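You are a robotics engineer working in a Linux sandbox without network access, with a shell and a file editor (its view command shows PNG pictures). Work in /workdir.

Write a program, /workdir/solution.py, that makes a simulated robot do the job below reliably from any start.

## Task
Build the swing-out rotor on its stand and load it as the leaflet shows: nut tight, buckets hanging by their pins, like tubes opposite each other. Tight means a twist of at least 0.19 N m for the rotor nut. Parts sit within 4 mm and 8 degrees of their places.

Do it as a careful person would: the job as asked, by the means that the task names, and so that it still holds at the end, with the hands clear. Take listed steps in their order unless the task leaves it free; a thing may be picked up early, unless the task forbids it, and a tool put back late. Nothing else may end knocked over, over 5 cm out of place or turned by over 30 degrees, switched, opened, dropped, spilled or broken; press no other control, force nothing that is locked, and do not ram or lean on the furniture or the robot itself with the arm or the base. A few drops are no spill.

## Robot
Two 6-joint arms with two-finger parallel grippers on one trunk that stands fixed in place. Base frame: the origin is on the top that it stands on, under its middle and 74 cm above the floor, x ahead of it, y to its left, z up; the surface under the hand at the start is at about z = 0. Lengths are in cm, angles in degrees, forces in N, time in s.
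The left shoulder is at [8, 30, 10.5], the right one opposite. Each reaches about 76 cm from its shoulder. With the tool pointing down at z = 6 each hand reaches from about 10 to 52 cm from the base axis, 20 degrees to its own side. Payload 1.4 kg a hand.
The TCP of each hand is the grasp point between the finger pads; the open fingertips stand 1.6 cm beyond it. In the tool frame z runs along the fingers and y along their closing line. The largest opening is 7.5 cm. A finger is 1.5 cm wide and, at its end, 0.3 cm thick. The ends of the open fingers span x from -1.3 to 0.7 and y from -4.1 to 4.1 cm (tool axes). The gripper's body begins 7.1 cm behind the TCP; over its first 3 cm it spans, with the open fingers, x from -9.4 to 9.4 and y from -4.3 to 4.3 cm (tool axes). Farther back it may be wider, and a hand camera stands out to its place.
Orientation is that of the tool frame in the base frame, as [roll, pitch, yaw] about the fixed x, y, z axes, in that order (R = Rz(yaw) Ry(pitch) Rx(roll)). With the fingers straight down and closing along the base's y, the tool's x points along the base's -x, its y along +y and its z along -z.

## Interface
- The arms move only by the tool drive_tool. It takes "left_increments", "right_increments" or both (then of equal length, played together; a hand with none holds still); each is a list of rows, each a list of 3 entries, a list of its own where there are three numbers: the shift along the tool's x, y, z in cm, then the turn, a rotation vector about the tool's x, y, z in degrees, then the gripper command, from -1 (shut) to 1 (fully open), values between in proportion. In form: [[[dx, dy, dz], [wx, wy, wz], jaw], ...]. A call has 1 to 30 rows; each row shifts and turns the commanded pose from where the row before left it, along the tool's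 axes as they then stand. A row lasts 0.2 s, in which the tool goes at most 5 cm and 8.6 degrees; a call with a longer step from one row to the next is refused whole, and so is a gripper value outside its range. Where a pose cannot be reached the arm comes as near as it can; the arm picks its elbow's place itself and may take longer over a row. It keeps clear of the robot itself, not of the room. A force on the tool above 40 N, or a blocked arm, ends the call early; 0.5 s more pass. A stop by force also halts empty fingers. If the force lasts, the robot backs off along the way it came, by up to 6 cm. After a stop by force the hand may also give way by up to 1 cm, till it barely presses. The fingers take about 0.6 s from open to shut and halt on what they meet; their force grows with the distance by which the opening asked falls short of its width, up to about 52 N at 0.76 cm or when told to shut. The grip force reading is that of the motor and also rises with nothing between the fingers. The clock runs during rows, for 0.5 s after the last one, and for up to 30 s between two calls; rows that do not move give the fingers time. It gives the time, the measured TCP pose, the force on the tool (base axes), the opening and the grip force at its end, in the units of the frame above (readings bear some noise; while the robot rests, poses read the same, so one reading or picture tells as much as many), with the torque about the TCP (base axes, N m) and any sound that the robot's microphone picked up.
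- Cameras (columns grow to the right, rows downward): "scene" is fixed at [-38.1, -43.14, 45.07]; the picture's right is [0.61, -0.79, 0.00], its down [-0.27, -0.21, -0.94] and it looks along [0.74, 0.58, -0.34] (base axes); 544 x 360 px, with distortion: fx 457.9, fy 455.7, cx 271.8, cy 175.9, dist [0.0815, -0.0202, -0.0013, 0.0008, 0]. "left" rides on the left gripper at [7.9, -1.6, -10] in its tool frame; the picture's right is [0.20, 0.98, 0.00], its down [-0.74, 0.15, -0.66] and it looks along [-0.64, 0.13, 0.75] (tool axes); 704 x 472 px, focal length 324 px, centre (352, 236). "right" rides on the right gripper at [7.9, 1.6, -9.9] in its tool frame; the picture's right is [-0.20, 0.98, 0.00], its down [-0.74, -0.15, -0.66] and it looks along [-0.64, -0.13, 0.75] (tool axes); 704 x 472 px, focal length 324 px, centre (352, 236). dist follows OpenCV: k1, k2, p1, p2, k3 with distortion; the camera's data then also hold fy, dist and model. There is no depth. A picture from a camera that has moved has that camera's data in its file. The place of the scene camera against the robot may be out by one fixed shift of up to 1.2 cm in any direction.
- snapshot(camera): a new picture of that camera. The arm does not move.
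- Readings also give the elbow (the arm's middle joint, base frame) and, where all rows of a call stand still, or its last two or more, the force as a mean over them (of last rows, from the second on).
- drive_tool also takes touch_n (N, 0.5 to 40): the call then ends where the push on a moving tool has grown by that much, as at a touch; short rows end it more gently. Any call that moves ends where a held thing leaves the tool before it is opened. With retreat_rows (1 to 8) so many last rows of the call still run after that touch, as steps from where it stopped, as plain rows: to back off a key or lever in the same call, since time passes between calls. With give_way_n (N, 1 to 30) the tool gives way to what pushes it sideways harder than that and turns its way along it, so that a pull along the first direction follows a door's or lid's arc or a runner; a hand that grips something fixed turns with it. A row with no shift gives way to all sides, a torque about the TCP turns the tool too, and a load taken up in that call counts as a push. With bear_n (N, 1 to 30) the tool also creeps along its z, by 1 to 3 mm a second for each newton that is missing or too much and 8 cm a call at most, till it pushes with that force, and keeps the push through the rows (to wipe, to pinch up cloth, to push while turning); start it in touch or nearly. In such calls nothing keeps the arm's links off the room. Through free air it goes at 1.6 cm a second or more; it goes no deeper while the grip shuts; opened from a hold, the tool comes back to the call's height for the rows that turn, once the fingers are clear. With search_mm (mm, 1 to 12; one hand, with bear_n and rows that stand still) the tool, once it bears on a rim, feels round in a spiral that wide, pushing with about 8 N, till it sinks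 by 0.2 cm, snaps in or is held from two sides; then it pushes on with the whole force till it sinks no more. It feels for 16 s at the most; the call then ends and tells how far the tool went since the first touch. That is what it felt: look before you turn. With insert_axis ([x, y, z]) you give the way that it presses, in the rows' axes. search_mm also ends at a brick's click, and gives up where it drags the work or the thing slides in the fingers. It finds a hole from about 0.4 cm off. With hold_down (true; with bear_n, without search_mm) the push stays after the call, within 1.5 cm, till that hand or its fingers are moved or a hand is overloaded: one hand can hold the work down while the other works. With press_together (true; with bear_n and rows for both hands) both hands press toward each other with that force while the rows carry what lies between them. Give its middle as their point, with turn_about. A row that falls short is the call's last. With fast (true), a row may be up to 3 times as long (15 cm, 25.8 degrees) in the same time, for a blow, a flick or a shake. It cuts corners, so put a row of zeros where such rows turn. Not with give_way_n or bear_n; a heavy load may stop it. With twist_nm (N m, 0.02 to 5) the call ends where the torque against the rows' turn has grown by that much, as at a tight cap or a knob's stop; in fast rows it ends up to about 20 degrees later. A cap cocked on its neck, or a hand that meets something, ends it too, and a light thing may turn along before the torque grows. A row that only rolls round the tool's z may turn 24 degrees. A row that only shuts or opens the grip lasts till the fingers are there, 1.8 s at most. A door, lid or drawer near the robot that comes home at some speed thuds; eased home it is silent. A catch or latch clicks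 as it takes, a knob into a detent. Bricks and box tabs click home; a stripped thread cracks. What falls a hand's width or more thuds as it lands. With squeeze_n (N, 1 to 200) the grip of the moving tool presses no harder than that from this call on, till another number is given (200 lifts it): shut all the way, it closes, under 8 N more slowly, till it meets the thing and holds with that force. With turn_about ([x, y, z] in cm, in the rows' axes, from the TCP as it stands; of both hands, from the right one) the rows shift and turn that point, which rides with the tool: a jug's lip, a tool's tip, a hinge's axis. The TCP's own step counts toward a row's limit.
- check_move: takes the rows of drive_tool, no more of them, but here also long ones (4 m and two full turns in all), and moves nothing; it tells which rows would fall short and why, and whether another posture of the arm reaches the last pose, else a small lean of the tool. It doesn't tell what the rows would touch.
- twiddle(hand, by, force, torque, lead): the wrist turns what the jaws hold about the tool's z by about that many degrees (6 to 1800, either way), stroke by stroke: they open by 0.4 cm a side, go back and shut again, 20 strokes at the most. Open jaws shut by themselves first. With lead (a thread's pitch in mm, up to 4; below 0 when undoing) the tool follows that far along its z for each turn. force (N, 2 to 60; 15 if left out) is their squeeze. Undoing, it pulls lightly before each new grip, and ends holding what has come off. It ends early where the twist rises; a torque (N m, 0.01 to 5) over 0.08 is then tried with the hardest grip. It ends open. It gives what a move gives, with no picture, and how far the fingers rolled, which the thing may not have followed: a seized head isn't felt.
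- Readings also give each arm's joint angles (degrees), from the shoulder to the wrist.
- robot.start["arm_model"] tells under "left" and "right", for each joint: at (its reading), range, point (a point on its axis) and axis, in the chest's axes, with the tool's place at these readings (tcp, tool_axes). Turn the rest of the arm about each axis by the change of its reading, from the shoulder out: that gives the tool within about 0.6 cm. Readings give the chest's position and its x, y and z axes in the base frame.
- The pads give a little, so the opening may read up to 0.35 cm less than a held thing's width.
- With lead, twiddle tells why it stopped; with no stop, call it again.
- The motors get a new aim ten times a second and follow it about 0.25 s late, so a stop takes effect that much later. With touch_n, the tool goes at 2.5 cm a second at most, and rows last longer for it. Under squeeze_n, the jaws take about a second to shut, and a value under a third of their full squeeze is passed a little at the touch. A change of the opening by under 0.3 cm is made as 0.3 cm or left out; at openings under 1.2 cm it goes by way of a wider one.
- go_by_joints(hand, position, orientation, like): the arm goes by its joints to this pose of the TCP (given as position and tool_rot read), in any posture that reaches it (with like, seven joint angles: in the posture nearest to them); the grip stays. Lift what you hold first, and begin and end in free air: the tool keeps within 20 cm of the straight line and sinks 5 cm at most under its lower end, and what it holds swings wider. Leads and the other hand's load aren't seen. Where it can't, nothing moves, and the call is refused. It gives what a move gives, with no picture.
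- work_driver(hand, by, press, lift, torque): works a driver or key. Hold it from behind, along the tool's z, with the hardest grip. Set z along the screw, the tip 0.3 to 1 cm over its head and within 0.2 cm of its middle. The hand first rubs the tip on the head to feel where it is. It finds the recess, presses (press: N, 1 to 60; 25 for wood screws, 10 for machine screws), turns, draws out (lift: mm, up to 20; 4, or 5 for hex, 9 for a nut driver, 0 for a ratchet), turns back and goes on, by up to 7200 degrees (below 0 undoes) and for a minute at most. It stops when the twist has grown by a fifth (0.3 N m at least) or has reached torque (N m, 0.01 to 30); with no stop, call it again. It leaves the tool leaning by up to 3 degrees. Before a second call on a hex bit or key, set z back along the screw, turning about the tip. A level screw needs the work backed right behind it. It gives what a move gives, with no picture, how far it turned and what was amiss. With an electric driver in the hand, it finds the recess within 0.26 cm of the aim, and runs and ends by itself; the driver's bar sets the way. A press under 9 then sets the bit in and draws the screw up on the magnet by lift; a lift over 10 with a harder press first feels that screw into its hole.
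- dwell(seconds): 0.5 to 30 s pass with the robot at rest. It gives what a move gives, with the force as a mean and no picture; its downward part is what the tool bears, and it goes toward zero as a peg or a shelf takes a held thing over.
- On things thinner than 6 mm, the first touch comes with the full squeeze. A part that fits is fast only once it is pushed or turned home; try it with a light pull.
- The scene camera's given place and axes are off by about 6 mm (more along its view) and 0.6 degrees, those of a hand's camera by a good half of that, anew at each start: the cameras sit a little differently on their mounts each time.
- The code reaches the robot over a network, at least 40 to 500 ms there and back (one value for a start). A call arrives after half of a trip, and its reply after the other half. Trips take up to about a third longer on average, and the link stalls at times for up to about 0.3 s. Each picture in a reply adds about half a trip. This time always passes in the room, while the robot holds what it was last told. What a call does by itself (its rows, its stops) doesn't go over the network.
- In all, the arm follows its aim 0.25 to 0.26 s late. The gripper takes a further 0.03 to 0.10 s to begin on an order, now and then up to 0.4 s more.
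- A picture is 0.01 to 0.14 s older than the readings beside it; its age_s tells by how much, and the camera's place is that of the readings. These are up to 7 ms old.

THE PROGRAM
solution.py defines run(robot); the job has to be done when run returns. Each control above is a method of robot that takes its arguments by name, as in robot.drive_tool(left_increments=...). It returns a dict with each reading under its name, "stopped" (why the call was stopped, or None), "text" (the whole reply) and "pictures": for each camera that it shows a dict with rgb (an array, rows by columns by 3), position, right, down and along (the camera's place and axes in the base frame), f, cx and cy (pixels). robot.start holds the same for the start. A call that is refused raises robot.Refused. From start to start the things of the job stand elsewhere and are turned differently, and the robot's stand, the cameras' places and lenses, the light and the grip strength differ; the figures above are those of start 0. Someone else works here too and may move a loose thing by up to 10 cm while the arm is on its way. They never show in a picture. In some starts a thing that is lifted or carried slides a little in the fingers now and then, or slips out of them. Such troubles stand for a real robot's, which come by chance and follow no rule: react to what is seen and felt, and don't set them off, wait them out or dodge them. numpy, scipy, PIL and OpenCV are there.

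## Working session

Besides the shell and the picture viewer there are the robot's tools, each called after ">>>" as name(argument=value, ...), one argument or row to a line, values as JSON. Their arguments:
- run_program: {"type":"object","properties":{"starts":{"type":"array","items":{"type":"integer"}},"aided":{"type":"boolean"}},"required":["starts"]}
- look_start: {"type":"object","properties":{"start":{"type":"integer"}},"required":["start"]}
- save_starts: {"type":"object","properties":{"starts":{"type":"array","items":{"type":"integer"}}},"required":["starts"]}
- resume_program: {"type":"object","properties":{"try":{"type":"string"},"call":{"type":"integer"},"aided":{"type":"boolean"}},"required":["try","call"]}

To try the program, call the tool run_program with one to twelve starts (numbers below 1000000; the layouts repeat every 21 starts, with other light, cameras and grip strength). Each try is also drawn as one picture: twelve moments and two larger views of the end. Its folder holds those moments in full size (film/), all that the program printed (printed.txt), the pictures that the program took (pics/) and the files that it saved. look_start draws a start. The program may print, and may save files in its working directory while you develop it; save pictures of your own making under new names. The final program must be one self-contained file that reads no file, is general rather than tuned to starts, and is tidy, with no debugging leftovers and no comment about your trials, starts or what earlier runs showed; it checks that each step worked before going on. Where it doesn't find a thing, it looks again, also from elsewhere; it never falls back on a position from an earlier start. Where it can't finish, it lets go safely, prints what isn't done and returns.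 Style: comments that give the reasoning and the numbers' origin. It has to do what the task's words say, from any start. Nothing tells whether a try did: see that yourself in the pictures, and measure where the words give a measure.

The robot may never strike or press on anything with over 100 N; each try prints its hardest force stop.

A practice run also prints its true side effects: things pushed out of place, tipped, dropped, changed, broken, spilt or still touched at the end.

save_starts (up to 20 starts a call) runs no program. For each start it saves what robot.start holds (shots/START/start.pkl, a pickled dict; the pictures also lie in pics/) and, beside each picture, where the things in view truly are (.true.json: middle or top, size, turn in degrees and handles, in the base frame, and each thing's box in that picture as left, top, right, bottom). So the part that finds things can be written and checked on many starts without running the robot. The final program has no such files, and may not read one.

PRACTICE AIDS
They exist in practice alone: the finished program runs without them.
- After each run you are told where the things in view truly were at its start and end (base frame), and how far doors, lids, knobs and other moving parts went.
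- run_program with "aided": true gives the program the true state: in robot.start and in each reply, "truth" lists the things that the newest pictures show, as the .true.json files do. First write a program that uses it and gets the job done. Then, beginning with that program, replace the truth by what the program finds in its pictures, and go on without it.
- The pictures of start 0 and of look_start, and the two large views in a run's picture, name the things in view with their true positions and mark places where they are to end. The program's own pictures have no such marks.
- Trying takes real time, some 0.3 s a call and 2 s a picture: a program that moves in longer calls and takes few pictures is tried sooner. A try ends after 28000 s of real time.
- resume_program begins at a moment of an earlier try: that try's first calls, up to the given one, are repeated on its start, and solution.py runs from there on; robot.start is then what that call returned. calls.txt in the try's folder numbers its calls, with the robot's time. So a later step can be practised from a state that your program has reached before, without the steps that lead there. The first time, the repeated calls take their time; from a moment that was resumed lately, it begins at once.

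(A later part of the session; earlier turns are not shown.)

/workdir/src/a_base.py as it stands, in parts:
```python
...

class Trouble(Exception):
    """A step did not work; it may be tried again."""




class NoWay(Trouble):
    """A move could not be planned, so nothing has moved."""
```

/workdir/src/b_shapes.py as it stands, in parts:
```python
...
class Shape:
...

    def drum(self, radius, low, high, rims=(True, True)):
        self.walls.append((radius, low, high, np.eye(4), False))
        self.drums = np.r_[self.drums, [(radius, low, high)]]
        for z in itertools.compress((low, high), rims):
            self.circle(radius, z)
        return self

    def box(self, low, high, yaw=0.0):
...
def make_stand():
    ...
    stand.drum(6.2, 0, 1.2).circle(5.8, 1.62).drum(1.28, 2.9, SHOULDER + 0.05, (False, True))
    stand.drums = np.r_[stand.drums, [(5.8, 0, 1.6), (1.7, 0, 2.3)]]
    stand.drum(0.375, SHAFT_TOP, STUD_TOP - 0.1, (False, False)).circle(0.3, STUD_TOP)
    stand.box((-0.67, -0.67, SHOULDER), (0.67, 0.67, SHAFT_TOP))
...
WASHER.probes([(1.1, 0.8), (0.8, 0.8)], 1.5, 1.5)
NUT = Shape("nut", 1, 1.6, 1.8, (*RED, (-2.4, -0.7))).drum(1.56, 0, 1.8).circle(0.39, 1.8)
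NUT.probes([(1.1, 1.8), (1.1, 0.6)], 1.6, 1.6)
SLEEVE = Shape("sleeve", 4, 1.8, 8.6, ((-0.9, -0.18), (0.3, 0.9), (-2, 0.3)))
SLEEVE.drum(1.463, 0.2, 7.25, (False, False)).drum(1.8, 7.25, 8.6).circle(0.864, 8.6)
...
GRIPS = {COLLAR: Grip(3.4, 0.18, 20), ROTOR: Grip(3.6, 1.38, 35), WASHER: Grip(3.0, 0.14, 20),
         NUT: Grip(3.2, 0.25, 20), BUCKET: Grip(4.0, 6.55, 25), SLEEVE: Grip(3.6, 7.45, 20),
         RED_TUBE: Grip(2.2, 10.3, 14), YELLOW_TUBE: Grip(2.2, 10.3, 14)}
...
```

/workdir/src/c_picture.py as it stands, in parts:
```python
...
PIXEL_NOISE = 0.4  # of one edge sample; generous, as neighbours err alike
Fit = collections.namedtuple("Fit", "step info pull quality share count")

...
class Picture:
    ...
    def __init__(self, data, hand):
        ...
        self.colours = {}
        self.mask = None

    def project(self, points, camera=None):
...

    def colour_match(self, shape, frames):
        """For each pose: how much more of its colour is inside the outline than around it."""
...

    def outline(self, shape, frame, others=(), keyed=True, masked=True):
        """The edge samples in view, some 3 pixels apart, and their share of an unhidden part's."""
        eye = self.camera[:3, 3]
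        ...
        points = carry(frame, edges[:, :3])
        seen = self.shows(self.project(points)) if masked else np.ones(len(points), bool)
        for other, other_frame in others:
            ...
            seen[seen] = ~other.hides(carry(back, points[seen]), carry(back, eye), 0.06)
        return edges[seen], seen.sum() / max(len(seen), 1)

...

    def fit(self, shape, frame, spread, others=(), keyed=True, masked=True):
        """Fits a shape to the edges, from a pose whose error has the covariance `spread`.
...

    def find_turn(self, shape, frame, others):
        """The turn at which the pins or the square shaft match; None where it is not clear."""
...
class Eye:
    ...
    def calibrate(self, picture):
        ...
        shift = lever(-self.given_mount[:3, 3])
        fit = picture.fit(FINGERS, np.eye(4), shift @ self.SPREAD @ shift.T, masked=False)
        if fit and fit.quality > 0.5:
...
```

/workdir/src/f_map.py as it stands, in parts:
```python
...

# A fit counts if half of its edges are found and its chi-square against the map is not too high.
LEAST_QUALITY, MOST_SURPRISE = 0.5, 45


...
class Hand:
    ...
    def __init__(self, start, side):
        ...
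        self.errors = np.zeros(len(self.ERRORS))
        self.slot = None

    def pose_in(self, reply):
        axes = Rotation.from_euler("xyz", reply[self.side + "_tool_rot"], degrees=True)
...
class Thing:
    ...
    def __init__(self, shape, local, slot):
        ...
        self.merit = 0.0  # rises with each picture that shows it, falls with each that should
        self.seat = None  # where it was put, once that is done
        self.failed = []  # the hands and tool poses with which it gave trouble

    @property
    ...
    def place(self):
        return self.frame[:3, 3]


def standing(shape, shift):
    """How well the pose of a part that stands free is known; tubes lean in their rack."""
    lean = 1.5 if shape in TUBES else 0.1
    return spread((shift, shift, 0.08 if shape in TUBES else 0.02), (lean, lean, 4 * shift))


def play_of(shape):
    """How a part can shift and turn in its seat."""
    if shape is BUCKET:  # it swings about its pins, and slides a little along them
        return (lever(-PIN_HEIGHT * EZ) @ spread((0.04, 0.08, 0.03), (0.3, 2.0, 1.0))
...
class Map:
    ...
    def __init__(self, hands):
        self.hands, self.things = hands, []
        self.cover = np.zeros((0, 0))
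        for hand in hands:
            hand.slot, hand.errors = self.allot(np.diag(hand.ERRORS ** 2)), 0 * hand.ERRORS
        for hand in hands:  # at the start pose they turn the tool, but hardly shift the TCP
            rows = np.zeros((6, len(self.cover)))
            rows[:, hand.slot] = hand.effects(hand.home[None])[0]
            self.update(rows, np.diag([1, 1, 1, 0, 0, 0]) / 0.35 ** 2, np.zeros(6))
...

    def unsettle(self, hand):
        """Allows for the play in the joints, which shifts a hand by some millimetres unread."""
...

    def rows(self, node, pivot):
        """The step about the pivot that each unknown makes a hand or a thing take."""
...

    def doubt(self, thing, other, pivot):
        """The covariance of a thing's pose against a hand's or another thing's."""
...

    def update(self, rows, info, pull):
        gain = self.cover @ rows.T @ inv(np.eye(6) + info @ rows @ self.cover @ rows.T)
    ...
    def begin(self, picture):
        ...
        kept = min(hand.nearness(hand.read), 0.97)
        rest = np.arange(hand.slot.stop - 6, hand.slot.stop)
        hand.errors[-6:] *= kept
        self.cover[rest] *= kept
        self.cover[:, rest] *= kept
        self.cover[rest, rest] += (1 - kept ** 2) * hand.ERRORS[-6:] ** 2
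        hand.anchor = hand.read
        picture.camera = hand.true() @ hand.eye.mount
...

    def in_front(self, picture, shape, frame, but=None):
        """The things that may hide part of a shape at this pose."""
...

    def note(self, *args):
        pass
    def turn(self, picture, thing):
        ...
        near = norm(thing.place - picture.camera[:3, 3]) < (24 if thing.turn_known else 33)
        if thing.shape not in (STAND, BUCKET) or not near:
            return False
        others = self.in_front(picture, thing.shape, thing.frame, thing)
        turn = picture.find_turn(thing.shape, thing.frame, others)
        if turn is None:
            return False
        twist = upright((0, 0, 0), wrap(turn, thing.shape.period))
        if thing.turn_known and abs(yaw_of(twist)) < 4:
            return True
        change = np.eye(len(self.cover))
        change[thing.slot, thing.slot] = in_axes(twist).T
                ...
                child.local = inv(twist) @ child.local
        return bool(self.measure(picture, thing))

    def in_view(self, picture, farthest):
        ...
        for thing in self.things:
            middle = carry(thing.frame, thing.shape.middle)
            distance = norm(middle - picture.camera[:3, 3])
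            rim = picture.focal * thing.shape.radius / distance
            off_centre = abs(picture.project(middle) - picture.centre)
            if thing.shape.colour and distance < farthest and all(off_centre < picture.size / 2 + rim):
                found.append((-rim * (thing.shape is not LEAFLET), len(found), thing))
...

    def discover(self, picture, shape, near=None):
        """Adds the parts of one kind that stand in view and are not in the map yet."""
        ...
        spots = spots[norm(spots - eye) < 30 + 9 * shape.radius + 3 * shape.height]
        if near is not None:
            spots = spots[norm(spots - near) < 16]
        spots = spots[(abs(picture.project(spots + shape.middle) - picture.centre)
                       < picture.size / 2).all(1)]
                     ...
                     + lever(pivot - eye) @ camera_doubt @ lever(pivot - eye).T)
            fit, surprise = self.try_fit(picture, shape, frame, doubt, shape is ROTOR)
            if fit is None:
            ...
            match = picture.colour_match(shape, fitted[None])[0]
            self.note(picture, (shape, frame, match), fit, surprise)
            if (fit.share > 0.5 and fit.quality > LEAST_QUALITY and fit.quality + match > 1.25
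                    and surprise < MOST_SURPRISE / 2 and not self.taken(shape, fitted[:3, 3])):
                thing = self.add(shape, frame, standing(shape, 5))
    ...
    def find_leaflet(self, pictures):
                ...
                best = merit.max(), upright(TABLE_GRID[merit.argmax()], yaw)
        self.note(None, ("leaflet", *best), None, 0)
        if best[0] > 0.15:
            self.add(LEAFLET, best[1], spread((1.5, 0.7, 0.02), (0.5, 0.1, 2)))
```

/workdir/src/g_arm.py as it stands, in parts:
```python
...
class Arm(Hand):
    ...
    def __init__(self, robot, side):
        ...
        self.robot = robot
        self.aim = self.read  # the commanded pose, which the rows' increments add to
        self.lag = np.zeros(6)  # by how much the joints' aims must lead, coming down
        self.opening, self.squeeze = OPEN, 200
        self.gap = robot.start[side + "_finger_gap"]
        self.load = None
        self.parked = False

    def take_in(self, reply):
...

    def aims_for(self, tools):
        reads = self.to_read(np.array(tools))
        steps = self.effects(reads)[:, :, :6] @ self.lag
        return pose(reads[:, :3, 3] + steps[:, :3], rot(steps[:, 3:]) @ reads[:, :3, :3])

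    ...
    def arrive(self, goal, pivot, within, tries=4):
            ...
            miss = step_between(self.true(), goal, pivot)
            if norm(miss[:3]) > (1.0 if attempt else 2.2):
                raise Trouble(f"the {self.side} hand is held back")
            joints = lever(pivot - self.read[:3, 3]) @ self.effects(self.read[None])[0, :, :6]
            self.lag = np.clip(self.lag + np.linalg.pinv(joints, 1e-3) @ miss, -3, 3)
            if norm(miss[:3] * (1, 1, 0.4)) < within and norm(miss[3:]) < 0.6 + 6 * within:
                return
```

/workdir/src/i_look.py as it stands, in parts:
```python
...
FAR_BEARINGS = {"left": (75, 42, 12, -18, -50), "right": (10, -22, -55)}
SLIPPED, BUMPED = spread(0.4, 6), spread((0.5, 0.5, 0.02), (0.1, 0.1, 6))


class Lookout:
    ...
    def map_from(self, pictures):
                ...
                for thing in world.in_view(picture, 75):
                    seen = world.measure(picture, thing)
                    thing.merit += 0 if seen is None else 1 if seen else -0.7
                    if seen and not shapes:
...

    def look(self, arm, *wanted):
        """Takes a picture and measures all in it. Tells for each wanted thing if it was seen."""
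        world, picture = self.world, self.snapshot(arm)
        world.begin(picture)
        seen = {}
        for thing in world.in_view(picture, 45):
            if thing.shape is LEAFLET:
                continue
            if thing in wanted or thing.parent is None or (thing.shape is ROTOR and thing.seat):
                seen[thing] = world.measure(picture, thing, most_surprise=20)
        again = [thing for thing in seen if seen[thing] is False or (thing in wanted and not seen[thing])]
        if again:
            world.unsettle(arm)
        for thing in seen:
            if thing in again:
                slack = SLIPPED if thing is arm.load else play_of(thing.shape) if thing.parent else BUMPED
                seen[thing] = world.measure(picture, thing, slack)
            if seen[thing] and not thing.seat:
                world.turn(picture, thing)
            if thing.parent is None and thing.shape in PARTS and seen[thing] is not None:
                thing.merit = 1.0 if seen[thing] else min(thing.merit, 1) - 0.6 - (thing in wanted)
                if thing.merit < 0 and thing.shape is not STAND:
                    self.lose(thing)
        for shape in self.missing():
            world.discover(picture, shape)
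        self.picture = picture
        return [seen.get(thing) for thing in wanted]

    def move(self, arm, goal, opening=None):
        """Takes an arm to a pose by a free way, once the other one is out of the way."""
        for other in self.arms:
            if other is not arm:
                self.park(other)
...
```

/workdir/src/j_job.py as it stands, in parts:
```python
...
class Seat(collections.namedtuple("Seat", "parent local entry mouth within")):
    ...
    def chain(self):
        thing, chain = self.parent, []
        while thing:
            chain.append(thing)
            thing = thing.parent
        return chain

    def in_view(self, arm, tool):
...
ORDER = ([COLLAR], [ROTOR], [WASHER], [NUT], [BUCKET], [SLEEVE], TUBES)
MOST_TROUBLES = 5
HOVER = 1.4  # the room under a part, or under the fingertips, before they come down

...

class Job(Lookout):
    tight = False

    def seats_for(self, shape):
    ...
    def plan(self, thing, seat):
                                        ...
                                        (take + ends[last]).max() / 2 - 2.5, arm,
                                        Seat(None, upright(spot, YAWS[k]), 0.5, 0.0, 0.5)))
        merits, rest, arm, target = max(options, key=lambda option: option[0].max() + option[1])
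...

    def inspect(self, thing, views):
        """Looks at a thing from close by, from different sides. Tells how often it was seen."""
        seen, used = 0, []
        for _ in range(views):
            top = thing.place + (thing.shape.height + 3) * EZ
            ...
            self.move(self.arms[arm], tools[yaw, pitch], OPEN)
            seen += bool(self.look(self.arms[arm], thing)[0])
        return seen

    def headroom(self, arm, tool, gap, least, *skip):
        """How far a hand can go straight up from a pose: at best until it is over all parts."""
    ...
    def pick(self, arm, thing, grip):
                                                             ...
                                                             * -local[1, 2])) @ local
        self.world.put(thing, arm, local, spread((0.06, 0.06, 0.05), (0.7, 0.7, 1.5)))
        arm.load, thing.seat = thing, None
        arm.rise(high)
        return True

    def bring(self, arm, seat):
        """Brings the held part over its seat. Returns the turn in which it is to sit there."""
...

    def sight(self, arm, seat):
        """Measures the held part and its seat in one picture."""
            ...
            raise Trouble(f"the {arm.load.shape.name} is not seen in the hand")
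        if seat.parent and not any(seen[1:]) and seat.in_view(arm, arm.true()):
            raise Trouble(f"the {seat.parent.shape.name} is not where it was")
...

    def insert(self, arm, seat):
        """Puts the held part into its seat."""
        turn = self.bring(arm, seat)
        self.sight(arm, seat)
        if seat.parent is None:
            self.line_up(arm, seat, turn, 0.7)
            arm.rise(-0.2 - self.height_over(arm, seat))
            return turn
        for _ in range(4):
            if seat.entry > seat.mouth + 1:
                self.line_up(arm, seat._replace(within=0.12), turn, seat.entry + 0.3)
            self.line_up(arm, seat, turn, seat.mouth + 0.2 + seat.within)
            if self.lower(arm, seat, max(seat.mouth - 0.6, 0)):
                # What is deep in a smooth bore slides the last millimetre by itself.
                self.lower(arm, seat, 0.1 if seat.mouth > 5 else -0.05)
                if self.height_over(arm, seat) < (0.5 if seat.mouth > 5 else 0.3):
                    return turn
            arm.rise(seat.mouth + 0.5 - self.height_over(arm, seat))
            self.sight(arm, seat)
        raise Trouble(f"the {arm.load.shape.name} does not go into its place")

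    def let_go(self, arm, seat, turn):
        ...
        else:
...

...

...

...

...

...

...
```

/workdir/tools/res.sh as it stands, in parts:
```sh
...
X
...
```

```bash
cd /workdir && cp -r src old/src_0103_0300 && df -h /workdir | tail -1 && nproc && python3 - <<'X'
import re
def sub(f,a,b,n=1):
    s=open(f).read();assert s.count(a)>=1,(f,a);open(f,'w').write(s.replace(a,b,n))
# ---- arm
f='src/g_arm.py'
sub(f,"self.lag = np.zeros(6)  # by how much the joints' aims must lead, coming down","self.lag = np.zeros(6)  # by how much the aim must lead, coming down; in outward_axes()")
sub(f,"""    def aims_for(self, tools):
        reads = self.to_read(np.array(tools))
        steps = self.effects(reads)[:, :, :6] @ self.lag
""","""    def outward_axes(self, tools):
        \"\"\"Turns a step in axes that swing with the arm (x outward, z up) into the base's axes.\"\"\"
        x, y, _ = (tools[..., :3, 3] - self.linkage.base).T
        return in_axes(rot(np.multiply.outer(np.degrees(np.arctan2(y, x)), EZ)))

    def aims_for(self, tools):
        reads = self.to_read(np.array(tools))
        steps = self.outward_axes(reads) @ self.lag
""")
sub(f,"""            self.aim = self.read
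            raise Trouble(f"the {self.side} arm fell short")
""","""            self.aim = self.read
            raise Trouble(f"the {self.side} arm fell short")
        # Over hundreds of calls the sum of the increments drifts from the robot's own by some
        # millimetres. In free air the reading is unbiased, so the sum is drawn toward it.
        tcp = self.aim[:3, 3]
        self.aim = nudged(self.aim, 0.2 * step_between(self.aim, self.read, tcp), tcp)
""")
sub(f,"""            if norm(miss[:3]) > (1.0 if attempt else 2.2):
                raise Trouble(f"the {self.side} hand is held back")
            joints = lever(pivot - self.read[:3, 3]) @ self.effects(self.read[None])[0, :, :6]
            self.lag = np.clip(self.lag + np.linalg.pinv(joints, 1e-3) @ miss, -3, 3)
""","""            self.lag += self.outward_axes(goal).T @ lever(goal[:3, 3] - pivot) @ miss
            if norm(self.lag[:3]) > 2.0 or norm(self.lag[3:]) > 5:  # more than friction does
                self.lag = np.zeros(6)
                raise Trouble(f"the {self.side} hand is held back")
""")
# ---- nut
f='src/b_shapes.py'
sub(f,"""NUT = Shape("nut", 1, 1.6, 1.8, (*RED, (-2.4, -0.7))).drum(1.56, 0, 1.8).circle(0.39, 1.8)
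NUT.probes([(1.1, 1.8), (1.1, 0.6)], 1.6, 1.6)
""","""NUT = Shape("nut", 1, 1.6, 1.8, (*RED, (-2.4, -0.7))).drum(1.56, 0.6, 1.8).circle(0.39, 1.8)
NUT.solid(1.0, 0, 0.6).probes([(1.1, 1.8), (1.1, 0.9)], 1.6, 1.6, bottom=0.3)
""")
sub(f,"""    def drum(self, radius, low, high, rims=(True, True)):
        self.walls.append((radius, low, high, np.eye(4), False))
        self.drums = np.r_[self.drums, [(radius, low, high)]]
        for z in itertools.compress((low, high), rims):
            self.circle(radius, z)
        return self
""","""    def solid(self, radius, low, high):
        \"\"\"A round part whose edges are too faint or hidden to be measured.\"\"\"
        self.drums = np.r_[self.drums, [(radius, low, high)]]
        return self

    def drum(self, radius, low, high, rims=(True, True)):
        self.walls.append((radius, low, high, np.eye(4), False))
        for z in itertools.compress((low, high), rims):
            self.circle(radius, z)
        return self.solid(radius, low, high)
""")
sub(f,"    stand.drums = np.r_[stand.drums, [(5.8, 0, 1.6), (1.7, 0, 2.3)]]\n","    stand.solid(5.8, 0, 1.6).solid(1.7, 0, 2.3)\n")
sub(f,"NUT: Grip(3.2, 0.25, 20)","NUT: Grip(3.2, 0.35, 20)")
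# ---- picture
f='src/c_picture.py'
s=open(f).read()
a=s.index("    def fit(self, shape, frame, spread");b=s.index("    def find_turn(")
s=s[:a]+'''    def outlines(self, parts, motion, rough):
        """The edge samples of several parts that are moved as one, where they are before it.

        Also tells which samples are outermost, and the share of all that is in view.
        """
        found, hidden = [], 0
        for shape, frame, others, keyed in parts:
            others = [(other, motion @ other_frame) for other, other_frame in others]
            edges, count = self.outline(shape, motion @ frame, others, keyed)
            hidden += count - len(edges)
            outer = self.outermost(shape, edges, motion @ frame)
            edges = np.c_[carry(frame, edges[:, :3]), edges[:, 3:6] @ frame[:3, :3].T, outer]
            # Inner edges are faint and would catch on the outline while the pose is rough.
            few = rough and outer.sum() > len(outer) / 4 and shape not in (ROTOR, *TUBES)
            found.append(edges[outer] if few else edges)
        edges = np.vstack(found)
        return edges, edges[:, 6], len(edges) / max(len(edges) + hidden, 1)

    def fit(self, parts, pivot, spread, start=None):
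        """Fits parts to the edges as one body, from a pose whose error has this covariance.

        Each part is given as shape, pose, what may hide it, and whether its turn is known. The
        result's step about the pivot leads to the fitted pose; info and pull are the normal
        equations of the picture alone. None means that too little is in view.
        """
        prior = inv(spread + 1e-6 * np.eye(6))
        step = np.zeros(6) if start is None else start
        for stage, reach in enumerate((0, 6, 4, 3, 2, 2)):
            motion = nudged(np.eye(4), step, pivot)
            if stage in (0, 1, 3):
                edges, outer, share = self.outlines(parts, motion, stage < 3)
                if len(edges) < 16:
                    return None
            pixels, normals, moves = self.linearise(edges, motion, pivot + step[:3])
            if reach:
                offsets, strength = self.find_edges(pixels, normals, reach)
            else:
                doubt = math.sqrt(np.percentile(((moves @ spread) * moves).sum(1), 90))
                if doubt < 1.5:
                    continue
                far = min(3 * doubt // 2 * 2, 50 if start is None else 10)
                offsets = normals @ self.best_shift(pixels, normals, far)
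                strength = np.full(len(edges), 0.3 * self.grain)
            offsets = offsets + moves @ step
            centre = start if start is not None and stage < 2 else np.zeros(6)
            for _ in range(4):  # reweighted least squares, so that stray edges lose their say
                miss = offsets - moves @ step
                weight = np.minimum(strength / (4 * self.grain), 1) / PIXEL_NOISE ** 2
                weight = weight / (1 + (miss / (0.25 * reach)) ** 2) if reach else weight
                info, pull = (moves.T * weight) @ moves, (moves.T * weight) @ offsets
                step = np.linalg.solve(info + prior, pull + prior @ centre)
        matched = (strength > 0) & (abs(offsets - moves @ step) < 0.8)
        return Fit(step, info, pull, np.average(matched, weights=1 + outer), share, len(edges),
                   step @ prior @ step)

'''+s[b:]
s=s.replace('"step info pull quality share count")','"step info pull quality share count surprise")')
s=s.replace('''    def outline(self, shape, frame, others=(), keyed=True, masked=True):
        """The edge samples in view, some 3 pixels apart, and their share of an unhidden part's."""''','''    def outline(self, shape, frame, others=(), keyed=True):
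        """The edge samples in view, some 3 pixels apart, and how many an unhidden part has."""''')
s=s.replace("seen = self.shows(self.project(points)) if masked else np.ones(len(points), bool)","seen = self.shows(self.project(points)) | (shape is FINGERS)")
s=s.replace("return edges[seen], seen.sum() / max(len(seen), 1)","return edges[seen], len(edges)")
s=s.replace("fit = picture.fit(FINGERS, np.eye(4), shift @ self.SPREAD @ shift.T, masked=False)","fit = picture.fit([(FINGERS, np.eye(4), (), True)], np.zeros(3), shift @ self.SPREAD @ shift.T)")
s=s.replace("        self.mask = None\n","        self.mask = np.zeros(self.size[::-1], np.uint8)\n")
s=s.replace("seen = self.shows(self.project(points)) | (shape is FINGERS)","seen = self.shows(self.project(points))")
open(f,'w').write(s)
X
grep -n "self.mask\b" src/c_picture.py | head -3; cat tools/chk.py tools/replay.py | head -70; cat tools/simall.sh
```

```text
/dev/vda        252G  3.8G   78G   5% /
2
47:        self.mask = np.zeros(self.size[::-1], np.uint8)
61:        self.mask = cv2.dilate(mask, np.ones((9, 9), np.uint8))
62:        self.mask[:3] = self.mask[-3:] = self.mask[:, :3] = self.mask[:, -3:] = 1
# survey result against the truth
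import sys,json,re,glob,numpy as np
LAY=json.load(open('/workdir/tools/lay.json'));NAME={'rotor stand':'stand','swing bucket':'bucket','tube sleeve':'sleeve','thick washer':'washer','rotor nut':'nut'}
for d in sorted(glob.glob('/workdir/runs/%s*'%sys.argv[1])):
    s=int(d.split('start')[1])%21;ls=open(d+'/dev.txt').read().split('\n');l=[x for x in ls if ']/' in x][0]
    out=[]
    for n,p,m in re.findall(r'([a-z][a-z ]*)\[([^\]]*)\]/(-?\d+)',l):
        p=np.array(p.split(),float);c=[np.linalg.norm(p[:2]-x['centre'][:2]) for x in LAY.get(str(s),[]) if NAME.get(x['name'],x['name'])==n]
        if not c or min(c)>0.35 or int(m)<3: out.append('%s %s/%s'%(n,'%.1f'%min(c) if c else '?',m))
    print(d[-7:],', '.join(out),l[l.rindex('['):])
exec(open('/workdir/tools/env.py').read())
NAME={'rotor stand':'stand','swing bucket':'bucket','tube sleeve':'sleeve','thick washer':'washer','rotor nut':'nut'}
def truths(st,log):
    th=[]
    for e in [st]+log:
        for x in e.get('truth',[]):
            n=NAME.get(x['name'],x['name']);c=np.array(x['centre'])
            if not any(m==n and norm(c-d)<1.5 for m,d,_ in th): th.append((n,c,x['yaw']))
    return th
def survey_of(path,cls=None):
    st,log=pickle.load(open(path,'rb'))[:2]
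    J=(cls or Lookout)(type('R',(),{'start':st}));pics=[];A={a.side:a for a in J.arms}
    for e in [e for e in log if e.get('survey',True)]:
        a=A[e['cam']];a.gap=e['gap'];p=Picture(e['pictures'][a.side],a);p.rgb=e['pictures'][a.side]['rgb'];pics.append(p)
        if e['gap']>7: a.eye.calibrate(p)
    J.map_from(pics)
    for a in J.arms: a.parked=True;a.aim=a.read=J.planner.tools_at(a,[mirrored(a,PARKED)])[0];a.gap=0
    return J,pics,truths(st,[e for e in log if e.get('survey',True)])
def report(J,th):
    out=[]
    for t in J.world.things:
        c=[(norm(c[:2]-t.place[:2])) for n,c,_ in th if n==t.shape.name]
        out.append('%s %s/%.0f'%(t.shape.name[:3],'%.1f'%min(c) if c else t.place[:2].round(),t.merit))
    print(', '.join(out),'missing',[s.name for s in J.missing()])
if __name__=='__main__':
    for f in sys.argv[1:]:
        t=time.time();J,pics,th=survey_of(f+'/log.pkl');report(J,th);print('%.1fs'%(time.time()-t))
    mont([overlay(p,p.rgb,[(t.shape,t.frame,t.turn_known,(255,0,255)) for t in J.world.in_view(p,80)],1) for p in pics],'/workdir/pics/a.png',cols=5,scale=0.42)
cd /workdir;(timeout 560 python3 tools/sim.py 0 1 2 3 4 5 6 7 8 9 > /tmp/a.txt 2>&1 & timeout 560 python3 tools/sim.py 10 11 12 13 14 15 16 17 18 19 > /tmp/b.txt 2>&1; wait); cat /tmp/a.txt /tmp/b.txt | uniq | cut -c1-220
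```

```bash
cd /workdir && cat > /tmp/ed.py <<'X'
def sub(f,a,b,n=1):
    s=open(f).read();assert s.count(a)>=1,(f,a);open(f,'w').write(s.replace(a,b,n))
def span(f,a,b,new):
    s=open(f).read();i=s.index(a);j=s.index(b,i) if b else len(s);open(f,'w').write(s[:i]+new+s[j:])
X
python3 - <<'X'
exec(open('/tmp/ed.py').read())
f='src/f_map.py'
sub(f,"""# A fit counts if half of its edges are found and its chi-square against the map is not too high.
LEAST_QUALITY, MOST_SURPRISE = 0.5, 45
""","""# A fit counts if half of its edges are found and its chi-square against the map is not too high.
LEAST_QUALITY, MOST_SURPRISE = 0.5, 22
""")
sub(f,"        self.slot = None\n\n    def pose_in","        self.slot = self.rest = None  # where its errors are in the map's filter\n\n    def pose_in")
sub(f,"""        self.seat = None  # where it was put, once that is done
""","""        self.seat = None  # where it was put
        self.checked = False  # whether it was seen to sit there
""")
sub(f,"""        return self.frame[:3, 3]

""","""        return self.frame[:3, 3]

    @property
    def middle(self):
        return carry(self.frame, self.shape.middle)

    @property
    def bearers(self):
        \"\"\"The things that it rests on, from the nearest down.\"\"\"
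        return [self.parent, *self.parent.bearers] if isinstance(self.parent, Thing) else []

""")
sub(f,"""        self.cover = np.zeros((0, 0))
        for hand in hands:
            hand.slot, hand.errors = self.allot(np.diag(hand.ERRORS ** 2)), 0 * hand.ERRORS
""","""        self.cover = np.zeros((0, 0))
        self.random = np.random.default_rng(0)
        for hand in hands:
            hand.slot, hand.errors = self.allot(np.diag(hand.ERRORS ** 2)), 0 * hand.ERRORS
            hand.rest = slice(hand.slot.stop - 6, hand.slot.stop)
""")
span(f,"    def unsettle(","    def rows(","")
span(f,"    def doubt(","    def update(","")
sub(f,"""        rest = np.arange(hand.slot.stop - 6, hand.slot.stop)
        hand.errors[-6:] *= kept
        self.cover[rest] *= kept
        self.cover[:, rest] *= kept
        self.cover[rest, rest] += (1 - kept ** 2) * hand.ERRORS[-6:] ** 2
""","""        hand.errors[-6:] *= kept
        self.cover[hand.rest] *= kept
        self.cover[:, hand.rest] *= kept
        self.cover[hand.rest, hand.rest] += (1 - kept ** 2) * np.diag(hand.ERRORS[-6:] ** 2)
""")
span(f,"    def in_front(","    def note(",'''    def in_front(self, picture, thing):
        """The shapes and poses of the things that may hide part of this one."""
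        def cone(shape, frame):
            way = carry(frame, shape.height / 2 * EZ) - picture.camera[:3, 3]
            size = math.hypot(shape.radius + 1, shape.height / 2)
            return unit(way), math.asin(min(size / norm(way), 1))

        way, width = cone(thing.shape, thing.frame)
        others = [(other.shape, other.frame) for other in self.things if other is not thing]
        return [other for other in others for other_way, other_width in [cone(*other)]
                if math.acos(np.clip(way @ other_way, -1, 1)) < width + other_width]

    def try_fit(self, picture, things, doubt, starts=(None,)):
        """The best fit of things as one body about the first one's middle, from these starts.

        It is softened by its systematic errors; for several things, by their play as well.
        """
        shape, frame, pivot = things[0].shape, things[0].frame, things[0].middle
        way = pivot - picture.camera[:3, 3]
        # Outlines look up to 0.15 pixels too wide or narrow, and sizes are known to 0.3 per cent.
        size = 1.3 if shape in TUBES else shape.radius + shape.height / 3
        scale = 0.003 + 0.15 * norm(way) / picture.focal / size
        bias = spread(0.006 + 0.0005 * norm(way), 25 * scale) * (30 if shape is LEAFLET else 1)
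        bias[:3, :3] += np.outer(way, way) * scale ** 2
        bias += spread(0.05, 0.25) * (len(things) > 1)
        parts = [(thing.shape, thing.frame, self.in_front(picture, thing), thing.turn_known)
                 for thing in things]
        fits = [picture.fit(parts, pivot, doubt + bias, start) for start in starts]
        fits = [fit for fit in fits if fit and (fit.share > 0.25 or fit.count > 50)]
        if not fits:
            return None
        # Like edges lie side by side on these parts, and the colour between them tells which.
        tints = [picture.share_of(shape, nudged(frame, fit.step, pivot), shape.inside)
                 if len(things) == 1 and shape in PARTS else 0 for fit in fits]
        merits = [fit.quality + 0.4 * np.nan_to_num(tint) for fit, tint in zip(fits, tints)]
        best = np.argmax([merit - fit.surprise / 200 for merit, fit in zip(merits, fits)])
        fit, soften = fits[best], inv(np.eye(6) + fits[best].info @ bias)
        return fit._replace(info=soften @ fit.info, pull=soften @ fit.pull, merit=merits[best])

    def measure(self, picture, things, slot=None, slack=None, thorough=False):
        """Looks for things where the map has them: True, False, or None if they are out of view.

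        With slack, the unknowns of the slot may have jumped by that much since the last picture.
        That is believed where it explains the picture clearly better.
        """
        def good(fit):
            return fit and fit.quality > LEAST_QUALITY and fit.surprise < MOST_SURPRISE

        hand, pivot = picture.hand, things[0].middle
        rows = self.rows(things[0], pivot) - self.rows(hand, pivot)
        doubt = rows @ self.cover @ rows.T
        fit = self.try_fit(picture, things, doubt)
        self.note(picture, things, fit, False)
        if slack is not None and (thorough or (fit and not (good(fit) and fit.quality > 0.72))):
            doubt = doubt + rows[:, slot] @ slack @ rows[:, slot].T
            starts = self.random.multivariate_normal(np.zeros(6), doubt, 14 * thorough)
            loose = self.try_fit(picture, things, doubt, [None, *starts])
            if good(loose) and not (good(fit) and loose.merit < fit.merit + 0.07):
                self.cover[slot, slot] += slack
                fit = loose
                self.note(picture, things, fit, True)
        if not good(fit):
            return False if fit and fit.share > 0.5 else None
        self.update(rows, fit.info, fit.pull)
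        picture.camera = hand.true() @ hand.eye.mount
        return True

''')
sub(f,"""        if thing.shape not in (STAND, BUCKET) or not near:
            return False
        others = self.in_front(picture, thing.shape, thing.frame, thing)
        turn = picture.find_turn(thing.shape, thing.frame, others)
        if turn is None:
            return False
        twist = upright((0, 0, 0), wrap(turn, thing.shape.period))
        if thing.turn_known and abs(yaw_of(twist)) < 4:
            return True
""","""        covered = thing.seat or any(rotor.parent is thing for rotor in self.of(ROTOR))
        if thing.shape not in (STAND, BUCKET) or covered or not near:
            return
        turn = picture.find_turn(thing.shape, thing.frame, self.in_front(picture, thing))
        if turn is None or (thing.turn_known and abs(wrap(turn, thing.shape.period)) < 4):
            return
        twist = upright((0, 0, 0), wrap(turn, thing.shape.period))
""")
sub(f,"        return bool(self.measure(picture, thing))\n","        self.measure(picture, [thing])\n")
sub(f,"""            middle = carry(thing.frame, thing.shape.middle)
            distance = norm(middle - picture.camera[:3, 3])
            rim = picture.focal * thing.shape.radius / distance
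            off_centre = abs(picture.project(middle) - picture.centre)
""","""            distance = norm(thing.middle - picture.camera[:3, 3])
            rim = picture.focal * thing.shape.radius / distance
            off_centre = abs(picture.project(thing.middle) - picture.centre)
""")
sub(f,"    def discover(self, picture, shape, near=None):","    def discover(self, picture, shape):")
sub(f,"""        if near is not None:
            spots = spots[norm(spots - near) < 16]
""","")
sub(f,"fit, surprise = self.try_fit(picture, shape, frame, doubt, shape is ROTOR)","fit = self.try_fit(picture, [Thing(shape, frame, None)], doubt)")
sub(f,"            self.note(picture, (shape, frame, match), fit, surprise)\n","")
sub(f,"and surprise < MOST_SURPRISE / 2 and","and fit.surprise < MOST_SURPRISE and")
sub(f,"""        self.note(None, ("leaflet", *best), None, 0)\n""","")

f='src/c_picture.py'
sub(f,'"step info pull quality share count surprise")','"step info pull quality share count surprise merit")')
sub(f,"""        return Fit(step, info, pull, np.average(matched, weights=1 + outer), share, len(edges),
                   step @ prior @ step)""","""        quality = np.average(matched, weights=1 + outer)
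        return Fit(step, info, pull, quality, share, len(edges), step @ prior @ step, quality)""")
span(f,"    def colour_match(","    def outline(",'''    def share_of(self, shape, frames, probes):
        """For each pose: the share of these points that has the shape's colour, if half show."""
        values = pick_pixels(self.colour(shape), self.project(carry(frames, probes)),
                             cv2.INTER_NEAREST, beyond=math.nan)
        shown = np.isfinite(values).sum(-1)
        return np.where(shown > 0.45 * len(probes), np.nansum(values, -1) / (shown + 1e-9), np.nan)

    def colour_match(self, shape, frames):
        """For each pose: how much more of its colour is inside the outline than around it."""
        return self.share_of(shape, frames, shape.inside) - self.share_of(shape, frames, shape.outside)

''')

f='src/i_look.py'
sub(f,"""SLIPPED, BUMPED = spread(0.4, 6), spread((0.5, 0.5, 0.02), (0.1, 0.1, 6))
""","""BACKLASH = spread(0.2, 0.4)  # the play in the joints shifts a hand by some millimetres, unread
BUMPED = spread((0.5, 0.5, 0.02), (0.1, 0.1, 6))
ASKEW = spread(0.35, 4)  # a part that may not have gone right into its seat


def slack_of(thing):
    \"\"\"How a thing can have moved since it was seen last, in its own axes.\"\"\"
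    if isinstance(thing.parent, Hand):  # it can slide and turn in the plane of the pads
        to_own = in_axes(thing.local).T @ lever(thing.local[:3, 3] - PAD)
        return to_own @ spread((0.35, 0.04, 0.35), (0.7, 6, 1.5)) @ to_own.T
    if thing.seat:
        return play_of(thing.shape) if thing.checked else ASKEW
    return BUMPED + standing(thing.shape, 0)
""")
sub(f,"seen = world.measure(picture, thing)\n","seen = world.measure(picture, [thing], picture.hand.rest, BACKLASH)\n")
span(f,"    def look(","    def move(",'''    def look(self, arm, *wanted):
        """Takes a picture and measures all in it. Tells for each wanted thing if it was seen."""
        world, picture = self.world, self.snapshot(arm)
        world.begin(picture)
        things = [thing for thing in world.in_view(picture, 45) if thing.shape is not LEAFLET]
        # All that stands is first laid on the picture together, and then the stand with its load:
        # many edges at once don't catch on their neighbours, as those of one part may.
        standing_things = [thing for thing in things if not isinstance(thing.parent, Hand)]
        if len(standing_things) > 1:
            world.measure(picture, standing_things, arm.rest, BACKLASH)
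        seated = [thing for thing in things if thing.checked]
        seen = {}
        if seated:
            stand = seated[0].bearers[-1]
            seen[stand] = world.measure(picture, [stand, *seated], stand.slot, BUMPED)
        for thing in things:
            if thing in seen:
                world.measure(picture, [thing])
                continue
            sought = thing in wanted and not thing.checked
            seen[thing] = world.measure(picture, [thing], thing.slot, slack_of(thing), sought)
            if seen[thing]:
                world.turn(picture, thing)
            if thing.parent is None and seen[thing] is not None:
                thing.merit = 1.0 if seen[thing] else min(thing.merit, 1) - 0.6 - sought
                if thing.merit < 0 and thing.shape is not STAND:
                    self.lose(thing)
        for shape in self.missing():
            world.discover(picture, shape)
        return [seen.get(thing) for thing in wanted]

''')
X
```

```text
(no output)
```

```bash
cd /workdir && python3 - <<'X'
exec(open('/tmp/ed.py').read())
f='src/f_map.py'
sub(f,"""                self.note(picture, things, fit, True)
        if not good(fit):
""","""                self.note(picture, things, fit, True)
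        if len(things) > 1 and fit is tight and good(fit):
            return True  # no jump; the things are then measured one by one
        if not good(fit):
""")
sub(f,"        fit = self.try_fit(picture, things, doubt)\n        self.note","        fit = tight = self.try_fit(picture, things, doubt)\n        self.note")

f='src/j_job.py'
sub(f,"""        thing, chain = self.parent, []
        while thing:
            chain.append(thing)
            thing = thing.parent
        return chain
""","""        return [self.parent, *self.parent.bearers] if self.parent else []
""")
sub(f,"MOST_TROUBLES = 5\n","MOST_TROUBLES = 12  # in one step of the leaflet\n")
sub(f,"""class Job(Lookout):
    tight = False
""","""def spot_for(shape, frame):
    \"\"\"A place to set a part down on for a while: on the table, or in a hole of the rack.\"\"\"
    depth = RACK.height - TUBE_FOOT if shape in TUBES else 0.0
    return Seat(None, upright(frame[:3, 3], yaw_of(frame)), depth + 0.5, depth, 0.15 if depth else 0.5)


class Job(Lookout):
    tight = False
    targets = ()  # the seats still to try for the held part, the best first
""")
sub(f,"""                                        Seat(None, upright(spot, YAWS[k]), 0.5, 0.0, 0.5)))""","""                                        spot_for(thing.shape, upright(spot, YAWS[k]))))""")
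sub(f,"""            seen += bool(self.look(self.arms[arm], thing)[0])
""","""            seen += bool(self.look(self.arms[arm], thing)[0])
            if seen == enough:
                break
""")
sub(f,"""    def inspect(self, thing, views):
        \"\"\"Looks at a thing from close by, from different sides. Tells how often it was seen.\"\"\"
        seen, used = 0, []
        for _ in range(views):""","""    def inspect(self, thing, enough):
        \"\"\"Looks at a thing from close by, from different sides. Tells how often it was seen.\"\"\"
        seen, used = 0, []
        for _ in range(enough + 3):""")
sub(f,"""        self.world.put(thing, arm, local, spread((0.06, 0.06, 0.05), (0.7, 0.7, 1.5)))
        arm.load, thing.seat = thing, None
""","""        self.world.put(thing, arm, local, spread(0.08, 1.2))
        arm.load, thing.seat, thing.checked = thing, None, False
""")
span(f,"    def bring(","    def sight(",'''    def best_turn(self, arm, seat):
        """The turn in which the held part is best brought to a seat; None if it can't be."""
        thing = arm.load
        turns = pose(axes=rot(np.outer(np.arange(0, 360, thing.shape.period or 10), EZ)))
        merits = self.planner.merit(arm, seat.frame @ turns @ inv(thing.local), seat.entry + HOVER,
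                                    arm.gap + 1.0, self.under(seat))
        return turns[merits.argmax()] if np.isfinite(merits.max()) else None

    def bring(self, arm, seat):
        """Brings the held part over its seat. Returns the turn in which it is to sit there."""
        def hover():
            turn = self.best_turn(arm, seat)
            if turn is None:
                raise Trouble(f"the {arm.load.shape.name} has slid out of reach of its place")
            return turn, raised(seat.frame @ turn @ inv(arm.load.local), seat.entry + HOVER)

        tool = hover()[1]
        if seat.parent and not seat.in_view(arm, tool):
            # A long part in a slanting hand hides its seat, so first look from farther back.
            ahead = heading(hand_angles(tool)[0])
            views = np.array([pose(up * EZ - back * ahead) @ tool
                              for back in (3, 6, 9, 12) for up in (0, 1.5, 3, 5)])
            good = ((self.planner.leeway(arm, views) > 2) & [seat.in_view(arm, view) for view in views]
                    & (self.planner.room(arm, views, arm.gap, arm.load) > 0.6))
            if good.any():
                self.move(arm, views[good.argmax()])
                self.sight(arm, seat)
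        for _ in range(2):  # once more if the part or its seat turns out to have shifted
            turn, tool = hover()
            self.move(arm, tool)
            self.sight(arm, seat)
            miss = step_between(arm.load.frame, raised(seat.frame @ turn, seat.entry + HOVER),
                                arm.load.place)
            if norm(miss[:3]) < 1.2 and norm(miss[3:5]) < 4:
                break
        return turn

''')
sub(f,"""        if seat.parent and not any(seen[1:]) and seat.in_view(arm, arm.true()):""","""        if False in seen[1:] and not any(seen[1:]):""")
span(f,"    def insert(","    def stroke_for(",'''    def insert(self, arm, seat):
        """Puts the held part into its seat. Returns the turn in which it sits there."""
        thing, turn = arm.load, self.bring(arm, seat)
        if not seat.mouth:
            self.line_up(arm, seat, turn, 0.7)
            arm.rise(-0.2 - self.height_over(arm, seat))
            return turn
        deep = seat.mouth > 5  # what is deep in a smooth bore slides the last millimetre by itself
        for _ in range(3):
            if seat.entry > seat.mouth + 1:
                self.line_up(arm, seat._replace(within=0.12), turn, seat.entry + 0.3)
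            self.line_up(arm, seat, turn, seat.mouth + 0.2 + seat.within)
            if self.lower(arm, seat, max(seat.mouth - 0.6, 0)):
                self.lower(arm, seat, 0.1 if deep else -0.05)
                # A part that was held up may have slid up between the fingers instead.
                if (self.look(arm, thing, *seat.chain)[0] is not False
                        and self.height_over(arm, seat) < (0.6 if deep else 0.3)):
                    return turn
            arm.rise(max(seat.mouth + 0.5 - self.height_over(arm, seat), 0.3))
            self.sight(arm, seat)
        raise Trouble(f"the {thing.shape.name} does not go into its place")

    def let_go(self, arm, seat, turn):
        """Opens, draws back, and looks how the part sits."""
        thing = arm.load
        arm.set_opening(arm.gap + 1.1)
        arm.load, thing.seat = None, seat if seat.parent else None
        self.world.put(thing, seat.parent, seat.local @ turn,
                       play_of(thing.shape) if seat.parent else standing(thing.shape, 0.4))
        arm.rise(thing.shape.height - GRIPS[thing.shape].floor + HOVER)
        if self.look(arm, thing, *seat.chain)[0]:
            thing.checked = self.sits(thing)

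    @staticmethod
    def sits(thing):
        """Whether a part is in its seat, by a stricter measure than the task's 4 mm and 8 degrees."""
        if not thing.seat:
            return False
        middles = [carry(local, thing.shape.middle) for local in (thing.local, thing.seat.local)]
        return norm(middles[0] - middles[1]) < 0.3 and tilt_of(thing.local) < 5

    def place(self, arm):
        """Puts the held part into the first of its targets that this grip allows."""
        while self.targets:
            seat = self.targets.pop(0)
            if self.best_turn(arm, seat) is not None:
                return self.let_go(arm, seat, self.insert(arm, seat))
        raise Stuck(f"there is no place to put the {arm.load.shape.name}")

    def transfer(self, thing, seat):
        """Brings a part to a seat, or a step nearer to it. Tells if there is a way to do so."""
        merit, arm, grip, target = self.plan(thing, seat)
        if not np.isfinite(merit):
            return False
        shape, tool = thing.shape, grips_on(thing.shape, thing.frame)[grip]
        # If the target will not do, another seat may; else the part is put down and taken anew.
        spots = [] if shape in TUBES else sorted(self.free_spots(thing), key=lambda spot: abs(
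            norm(spot - arm.linkage.base * (1, 1, 0)) - 28))[:60:6]
        self.targets = [target, target, *self.seats_for(shape),
                        *[spot_for(shape, thing.frame)] * 2 * (not thing.seat),
                        *(spot_for(shape, upright(spot)) for spot in spots)]
        try:
            if self.pick(arm, thing, grip):
                self.place(arm)
        except Trouble:
            thing.failed.append((arm, tool))
            raise
        return True

    def fit_one(self, shapes):
        """Brings one part of these kinds to its seat, or a step nearer to it."""
        pairs = [(thing, seat) for shape in shapes for seat in self.seats_for(shape)
                 for thing in self.world.of(shape) if not thing.seat]
        pairs.sort(key=lambda pair: (round(self.nearness(pair[1]), 1),
                                     norm(pair[0].place - self.arms[0].linkage.base)))
        if not any(self.transfer(*pair) for pair in pairs):
            raise Trouble(f"no {shapes[0].name} can be {'reached' if pairs else 'found'}")

    def check(self, thing):
        """Finds out how a part sits that was let go over its seat, and sets it anew if need be."""
        if not self.inspect(thing, 2):
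            self.lose(thing)
            raise Trouble(f"the {thing.shape.name} is not in its place")
        thing.checked = self.sits(thing)
        if not thing.checked:
            self.transfer(thing, thing.seat)
            raise Trouble(f"the {thing.shape.name} did not sit right")

''')
span(f,"    def recover(","    def open_step(",'''    def recover(self):
        """After a trouble: finds out what the hands still hold, and lifts them straight clear."""
        for arm in self.arms:
            if arm.parked:
                continue
            arm.run([arm.aim] * 3)
            if arm.load and abs(arm.gap - GRIPS[arm.load.shape].width) > 0.6:
                self.lose(arm.load)
                arm.load = None
            if not arm.load and arm.opening == 0 and arm.gap > 0.4:
                arm.set_opening(arm.gap + 1.1)
            lifts = np.arange(0.5, 12, 0.5)
            tools = raised(arm.true(), lifts)
            room = np.minimum(self.planner.room(arm, tools, arm.gap, arm.load), 1.2)
            reached = np.cumprod(self.planner.leeway(arm, tools) > 1)
            arm.rise(lifts[np.argmax(np.where(reached, room, -9))])

''')
span(f,"    def work(","    def build(",'''    def advance(self):
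        """Does the next thing that is due. Returns False once there is none."""
        holding = [arm for arm in self.arms if arm.load]
        unchecked = [thing for thing in self.world.things if thing.seat and not thing.checked]
        shapes = self.open_step()
        if holding:
            self.place(holding[0])
        elif unchecked:
            self.check(unchecked[0])
        elif not shapes:
            return False
        elif NUT in shapes and any(nut.seat for nut in self.world.of(NUT)):
            self.tighten()
        else:
            self.search(shapes)
            self.fit_one(shapes)
        return True

    def work(self):
        troubles, shaken = collections.Counter(), False
        while True:
            try:
                if shaken:
                    self.recover()
                shaken = False
                if not self.advance():
                    return
            except Trouble as trouble:
                print(trouble)
                step, shaken = (self.open_step() or ORDER[-1])[0], True
                troubles[step] += 1
                if troubles[step] > MOST_TROUBLES:
                    raise Stuck(trouble) from None

''')
f='src/a_base.py'
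sub(f,'''class Trouble(Exception):
    """A step did not work; it may be tried again."""




''','''class Stuck(Exception):
    """The job cannot be finished."""


class Trouble(Exception):
    """A step did not work; it may be tried again."""


''')
# ---- dev footer
f='tools/foot.py'
span(f,"NOTES=[]","_play=Arm.play",'''NOTES=[]
def _note(self,p,ts,fit,loose):
    if fit is not None: NOTES.append((ts,fit,loose))
Map.note=_note
class P(pickle.Pickler):
    def persistent_id(s,o): return ('S',o.name) if isinstance(o,Shape) else ('C',o.__name__) if isinstance(o,type) and globals().get(o.__name__) is o else ('N',0) if isinstance(o,Proxy) else None
_look=Lookout.look;_snap=Lookout.snapshot
def snap(self,arm):
    global PIC;PIC=_snap(self,arm);return PIC
Lookout.snapshot=snap
def look(self,arm,*wanted):
    P(open('before%03d.pkl'%N['pics'],'wb')).dump((self.world,arm,wanted,self.last_seen))
    NOTES.clear();before=set(self.world.things);r=_look(self,arm,*wanted)
    out=['%s%s q%.2f s%.2f x%.0f'%('*'*lo,ts[0].shape.name[:3] if len(ts)==1 else 'G%d'%len(ts),f.quality,f.share,f.surprise) for ts,f,lo in NOTES if lo or (len(ts)==1 and ts[0] in wanted[:2]) or f.share>0.5 and(f.quality<0.5)]
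    ch=['%s%s'%('+' if t not in before else '-',_d(t)) for t in before^set(self.world.things)]
    L('look#%d'%(N['pics']-1),arm.side[0],''.join('?' if x is None else 'T' if x else 'F' for x in r),' | '.join(out),*ch)
    p=PIC;pickle.dump(dict(data=N['data'],camera=p.camera,f=p.focal,mount=arm.eye.mount,gap=p.gap,things=[(t.shape.name,t.frame,t.turn_known,t in wanted) for t in self.world.things],truth=N.get('truth')),open('look%03d.pkl'%(N['pics']-1),'wb'))
    return r
Lookout.look=look
''')
sub(f,"N['truth']=r.get('truth');","N['truth']=r.get('truth');N['data']={a:b for a,b in r['pictures'][k['camera']].items() if a!='rgb'};")
span(f,"def save_state(job):","def load_state","""def save_state(job):
    P(open('state%04d.pkl'%N['calls'],'wb')).dump(job)
""")
sub(f,"def persistent_load(s,k): return globals()","def persistent_load(s,k): return robot if k[0]=='N' else globals()")
span(f,"_fit=Job.fit_one","_survey=Job.survey","""_adv=Job.advance
def advance(self):
    save_state(self);L('=== state saved');return _adv(self)
Job.advance=advance
""")
span(f,"_screw=Job.tighten","trace(Job,'nut_height'","")
sub(f,"'plan inspect insert let_go survey tighten stroke_for recover search fit_one check'","'plan inspect insert let_go survey tighten stroke_for recover search check'")
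sub(f,"not isinstance(e,Trouble)","not isinstance(e,(Trouble,Stuck))")
sub('tools/st.py',"def persistent_load(s,k): return globals()","def persistent_load(s,k): return None if k[0]=='N' else globals()")
X
python3 tools/build.py tools/foot.py; cat tools/sim.py | head -80; ls runs/*/log.pkl | wc -l; ls -d runs/*/ | tr '\n' ' '
```

```text
2188 lines
# kinematic dry run of the whole job on a saved layout
exec(open('/workdir/tools/env.py').read())
things=lambda s:json.load(open('/workdir/tools/lay.json'))[str(s)]
NAME={'rotor stand':STAND,'swing bucket':BUCKET,'tube sleeve':SLEEVE,'thick washer':WASHER,'rotor nut':NUT,'collar':COLLAR,'rotor':ROTOR,'red tube':RED_TUBE,'yellow tube':YELLOW_TUBE,'leaflet':LEAFLET}
V='-v' in sys.argv
class R:
    class Refused(Exception): pass
def play(self,aims,openings=None,**o):
    self.parked=False;self.aim=self.read=aims[-1]
    self.gap=self.opening if self.opening>0 else getattr(self,'w',0.0);self.reply={self.side+'_contact_force':[0,0,0],self.side+'_ft_torque':[0,0,0],'stopped':None}
Arm.play=play;Arm.reaches=lambda *a:True
Arm.arrive=lambda self,goal,*a,**k:self.play([goal])
class Dry(Job):
    def look(self,arm,*w): return [True]*len(w)
    def search(self,*a): pass
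    def pick(self,arm,thing,grip,*a):
        arm.w=GRIPS[thing.shape].width-0.1;self.pk=(thing.place.round().astype(int)[:2].tolist(),self.planner.posture(arm,grips_on(thing.shape,thing.frame)[grip]).round().astype(int)[[1,3,4]].tolist(),self.merits(arm,thing)[grip]);return Job.pick(self,arm,thing,grip,*a)
    def tighten(self):
        nut=self.world.of(NUT)[0];a,y,p,sw=self.stroke_for(nut);self.out.append('T%s%d/%d'%(a.side[0],PITCHES[p],sw));nut.local=pose(NUT_LEVEL*EZ);self.tight=True
    def let_go(self,arm,seat,turn):
        t=arm.load;po=self.planner.posture(arm,arm.true()).round().astype(int);arm.w=0
        if V: print(' ',t.shape.name,arm.side[0],'from %s %s m%.1f'%self.pk,'->',seat.frame[:3,3].round(),po[[1,3,4]])
        self.out.append('%s%s%d%s'%(t.shape.name[0],arm.side[0].upper(),round(self.pk[1][2]),'' if seat.parent else '*'))
        return Job.let_go(self,arm,seat,turn)
def make(s):
    r=R();r.start=pickle.load(open('/workdir/shots/%d/start.pkl'%s,'rb'));J=Dry(r);J.world=J.planner.world=Map(J.arms);J.out=[]
    for x in things(s):
        if x['name'] in NAME:
            sh=NAME[x['name']];t=J.world.add(sh,upright((*x['centre'][:2],TUBE_FOOT*(sh in TUBES)),x['yaw']),spread(.01,.1));t.turn_known=True
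        if x['name']=='tube holder': J.world.add(RACK,upright((*x['centre'][:2],0),x['yaw']),spread(0,0))
    if not J.world.of(RACK): J.place_rack()
    J.table=np.ones((len(TABLE_X),len(TABLE_Y)),np.float32);J.table[TABLE_X<-2]=-1
    for a in J.arms: a.aim=a.read=J.planner.tools_at(a,[mirrored(a,PARKED)])[0];a.gap=a.opening=0.;a.parked=True
    J.lack=[sh.name[:3] for sh in J.missing()]+['leaf']*(not J.world.of(LEAFLET));return J
if __name__=='__main__':
  for s in [int(a) for a in sys.argv[1:] if a[0]!='-']:
    J=make(s);t0=time.time()
    try:
        if hasattr(Job,'clear_ahead'): J.clear_ahead()
        J.work()
    except Trouble as e: J.out.append('FAIL %s'%e)
    print(s,J.world.of(STAND)[0].place[:2].round(),J.lack,' '.join(J.out),'%.0fs'%(time.time()-t0),flush=True)
34
runs/002_start1/ runs/003_start9/ runs/004_start9/ runs/005_start9/ runs/006_start9/ runs/007_start21/ runs/007_start22/ runs/007_start23/ runs/007_start24/ runs/007_start25/ runs/007_start26/ runs/007_start27/ runs/007_start28/ runs/007_start29/ runs/007_start30/ runs/007_start31/ runs/008_start11/ runs/009_start0/ runs/010_start0/ runs/011_start0/ runs/012_start0/ runs/013_start0/ runs/014_start0/ runs/015_start33/ runs/015_start34/ runs/015_start35/ runs/015_start36/ runs/015_start37/ runs/015_start38/ runs/015_start39/ runs/015_start40/ runs/016_start0/ runs/017_start0/ runs/018_start0/ runs/019_start0/ runs/020_start0/ runs/021_start0/ runs/022_start0/ runs/023_start0/ runs/024_start0/ runs/025_start0/ runs/026_start1/ runs/026_start2/ runs/026_start3/ runs/026_start4/ runs/026_start5/ runs/026_start6/ runs/027_start5/ runs/028_start5/ 
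```

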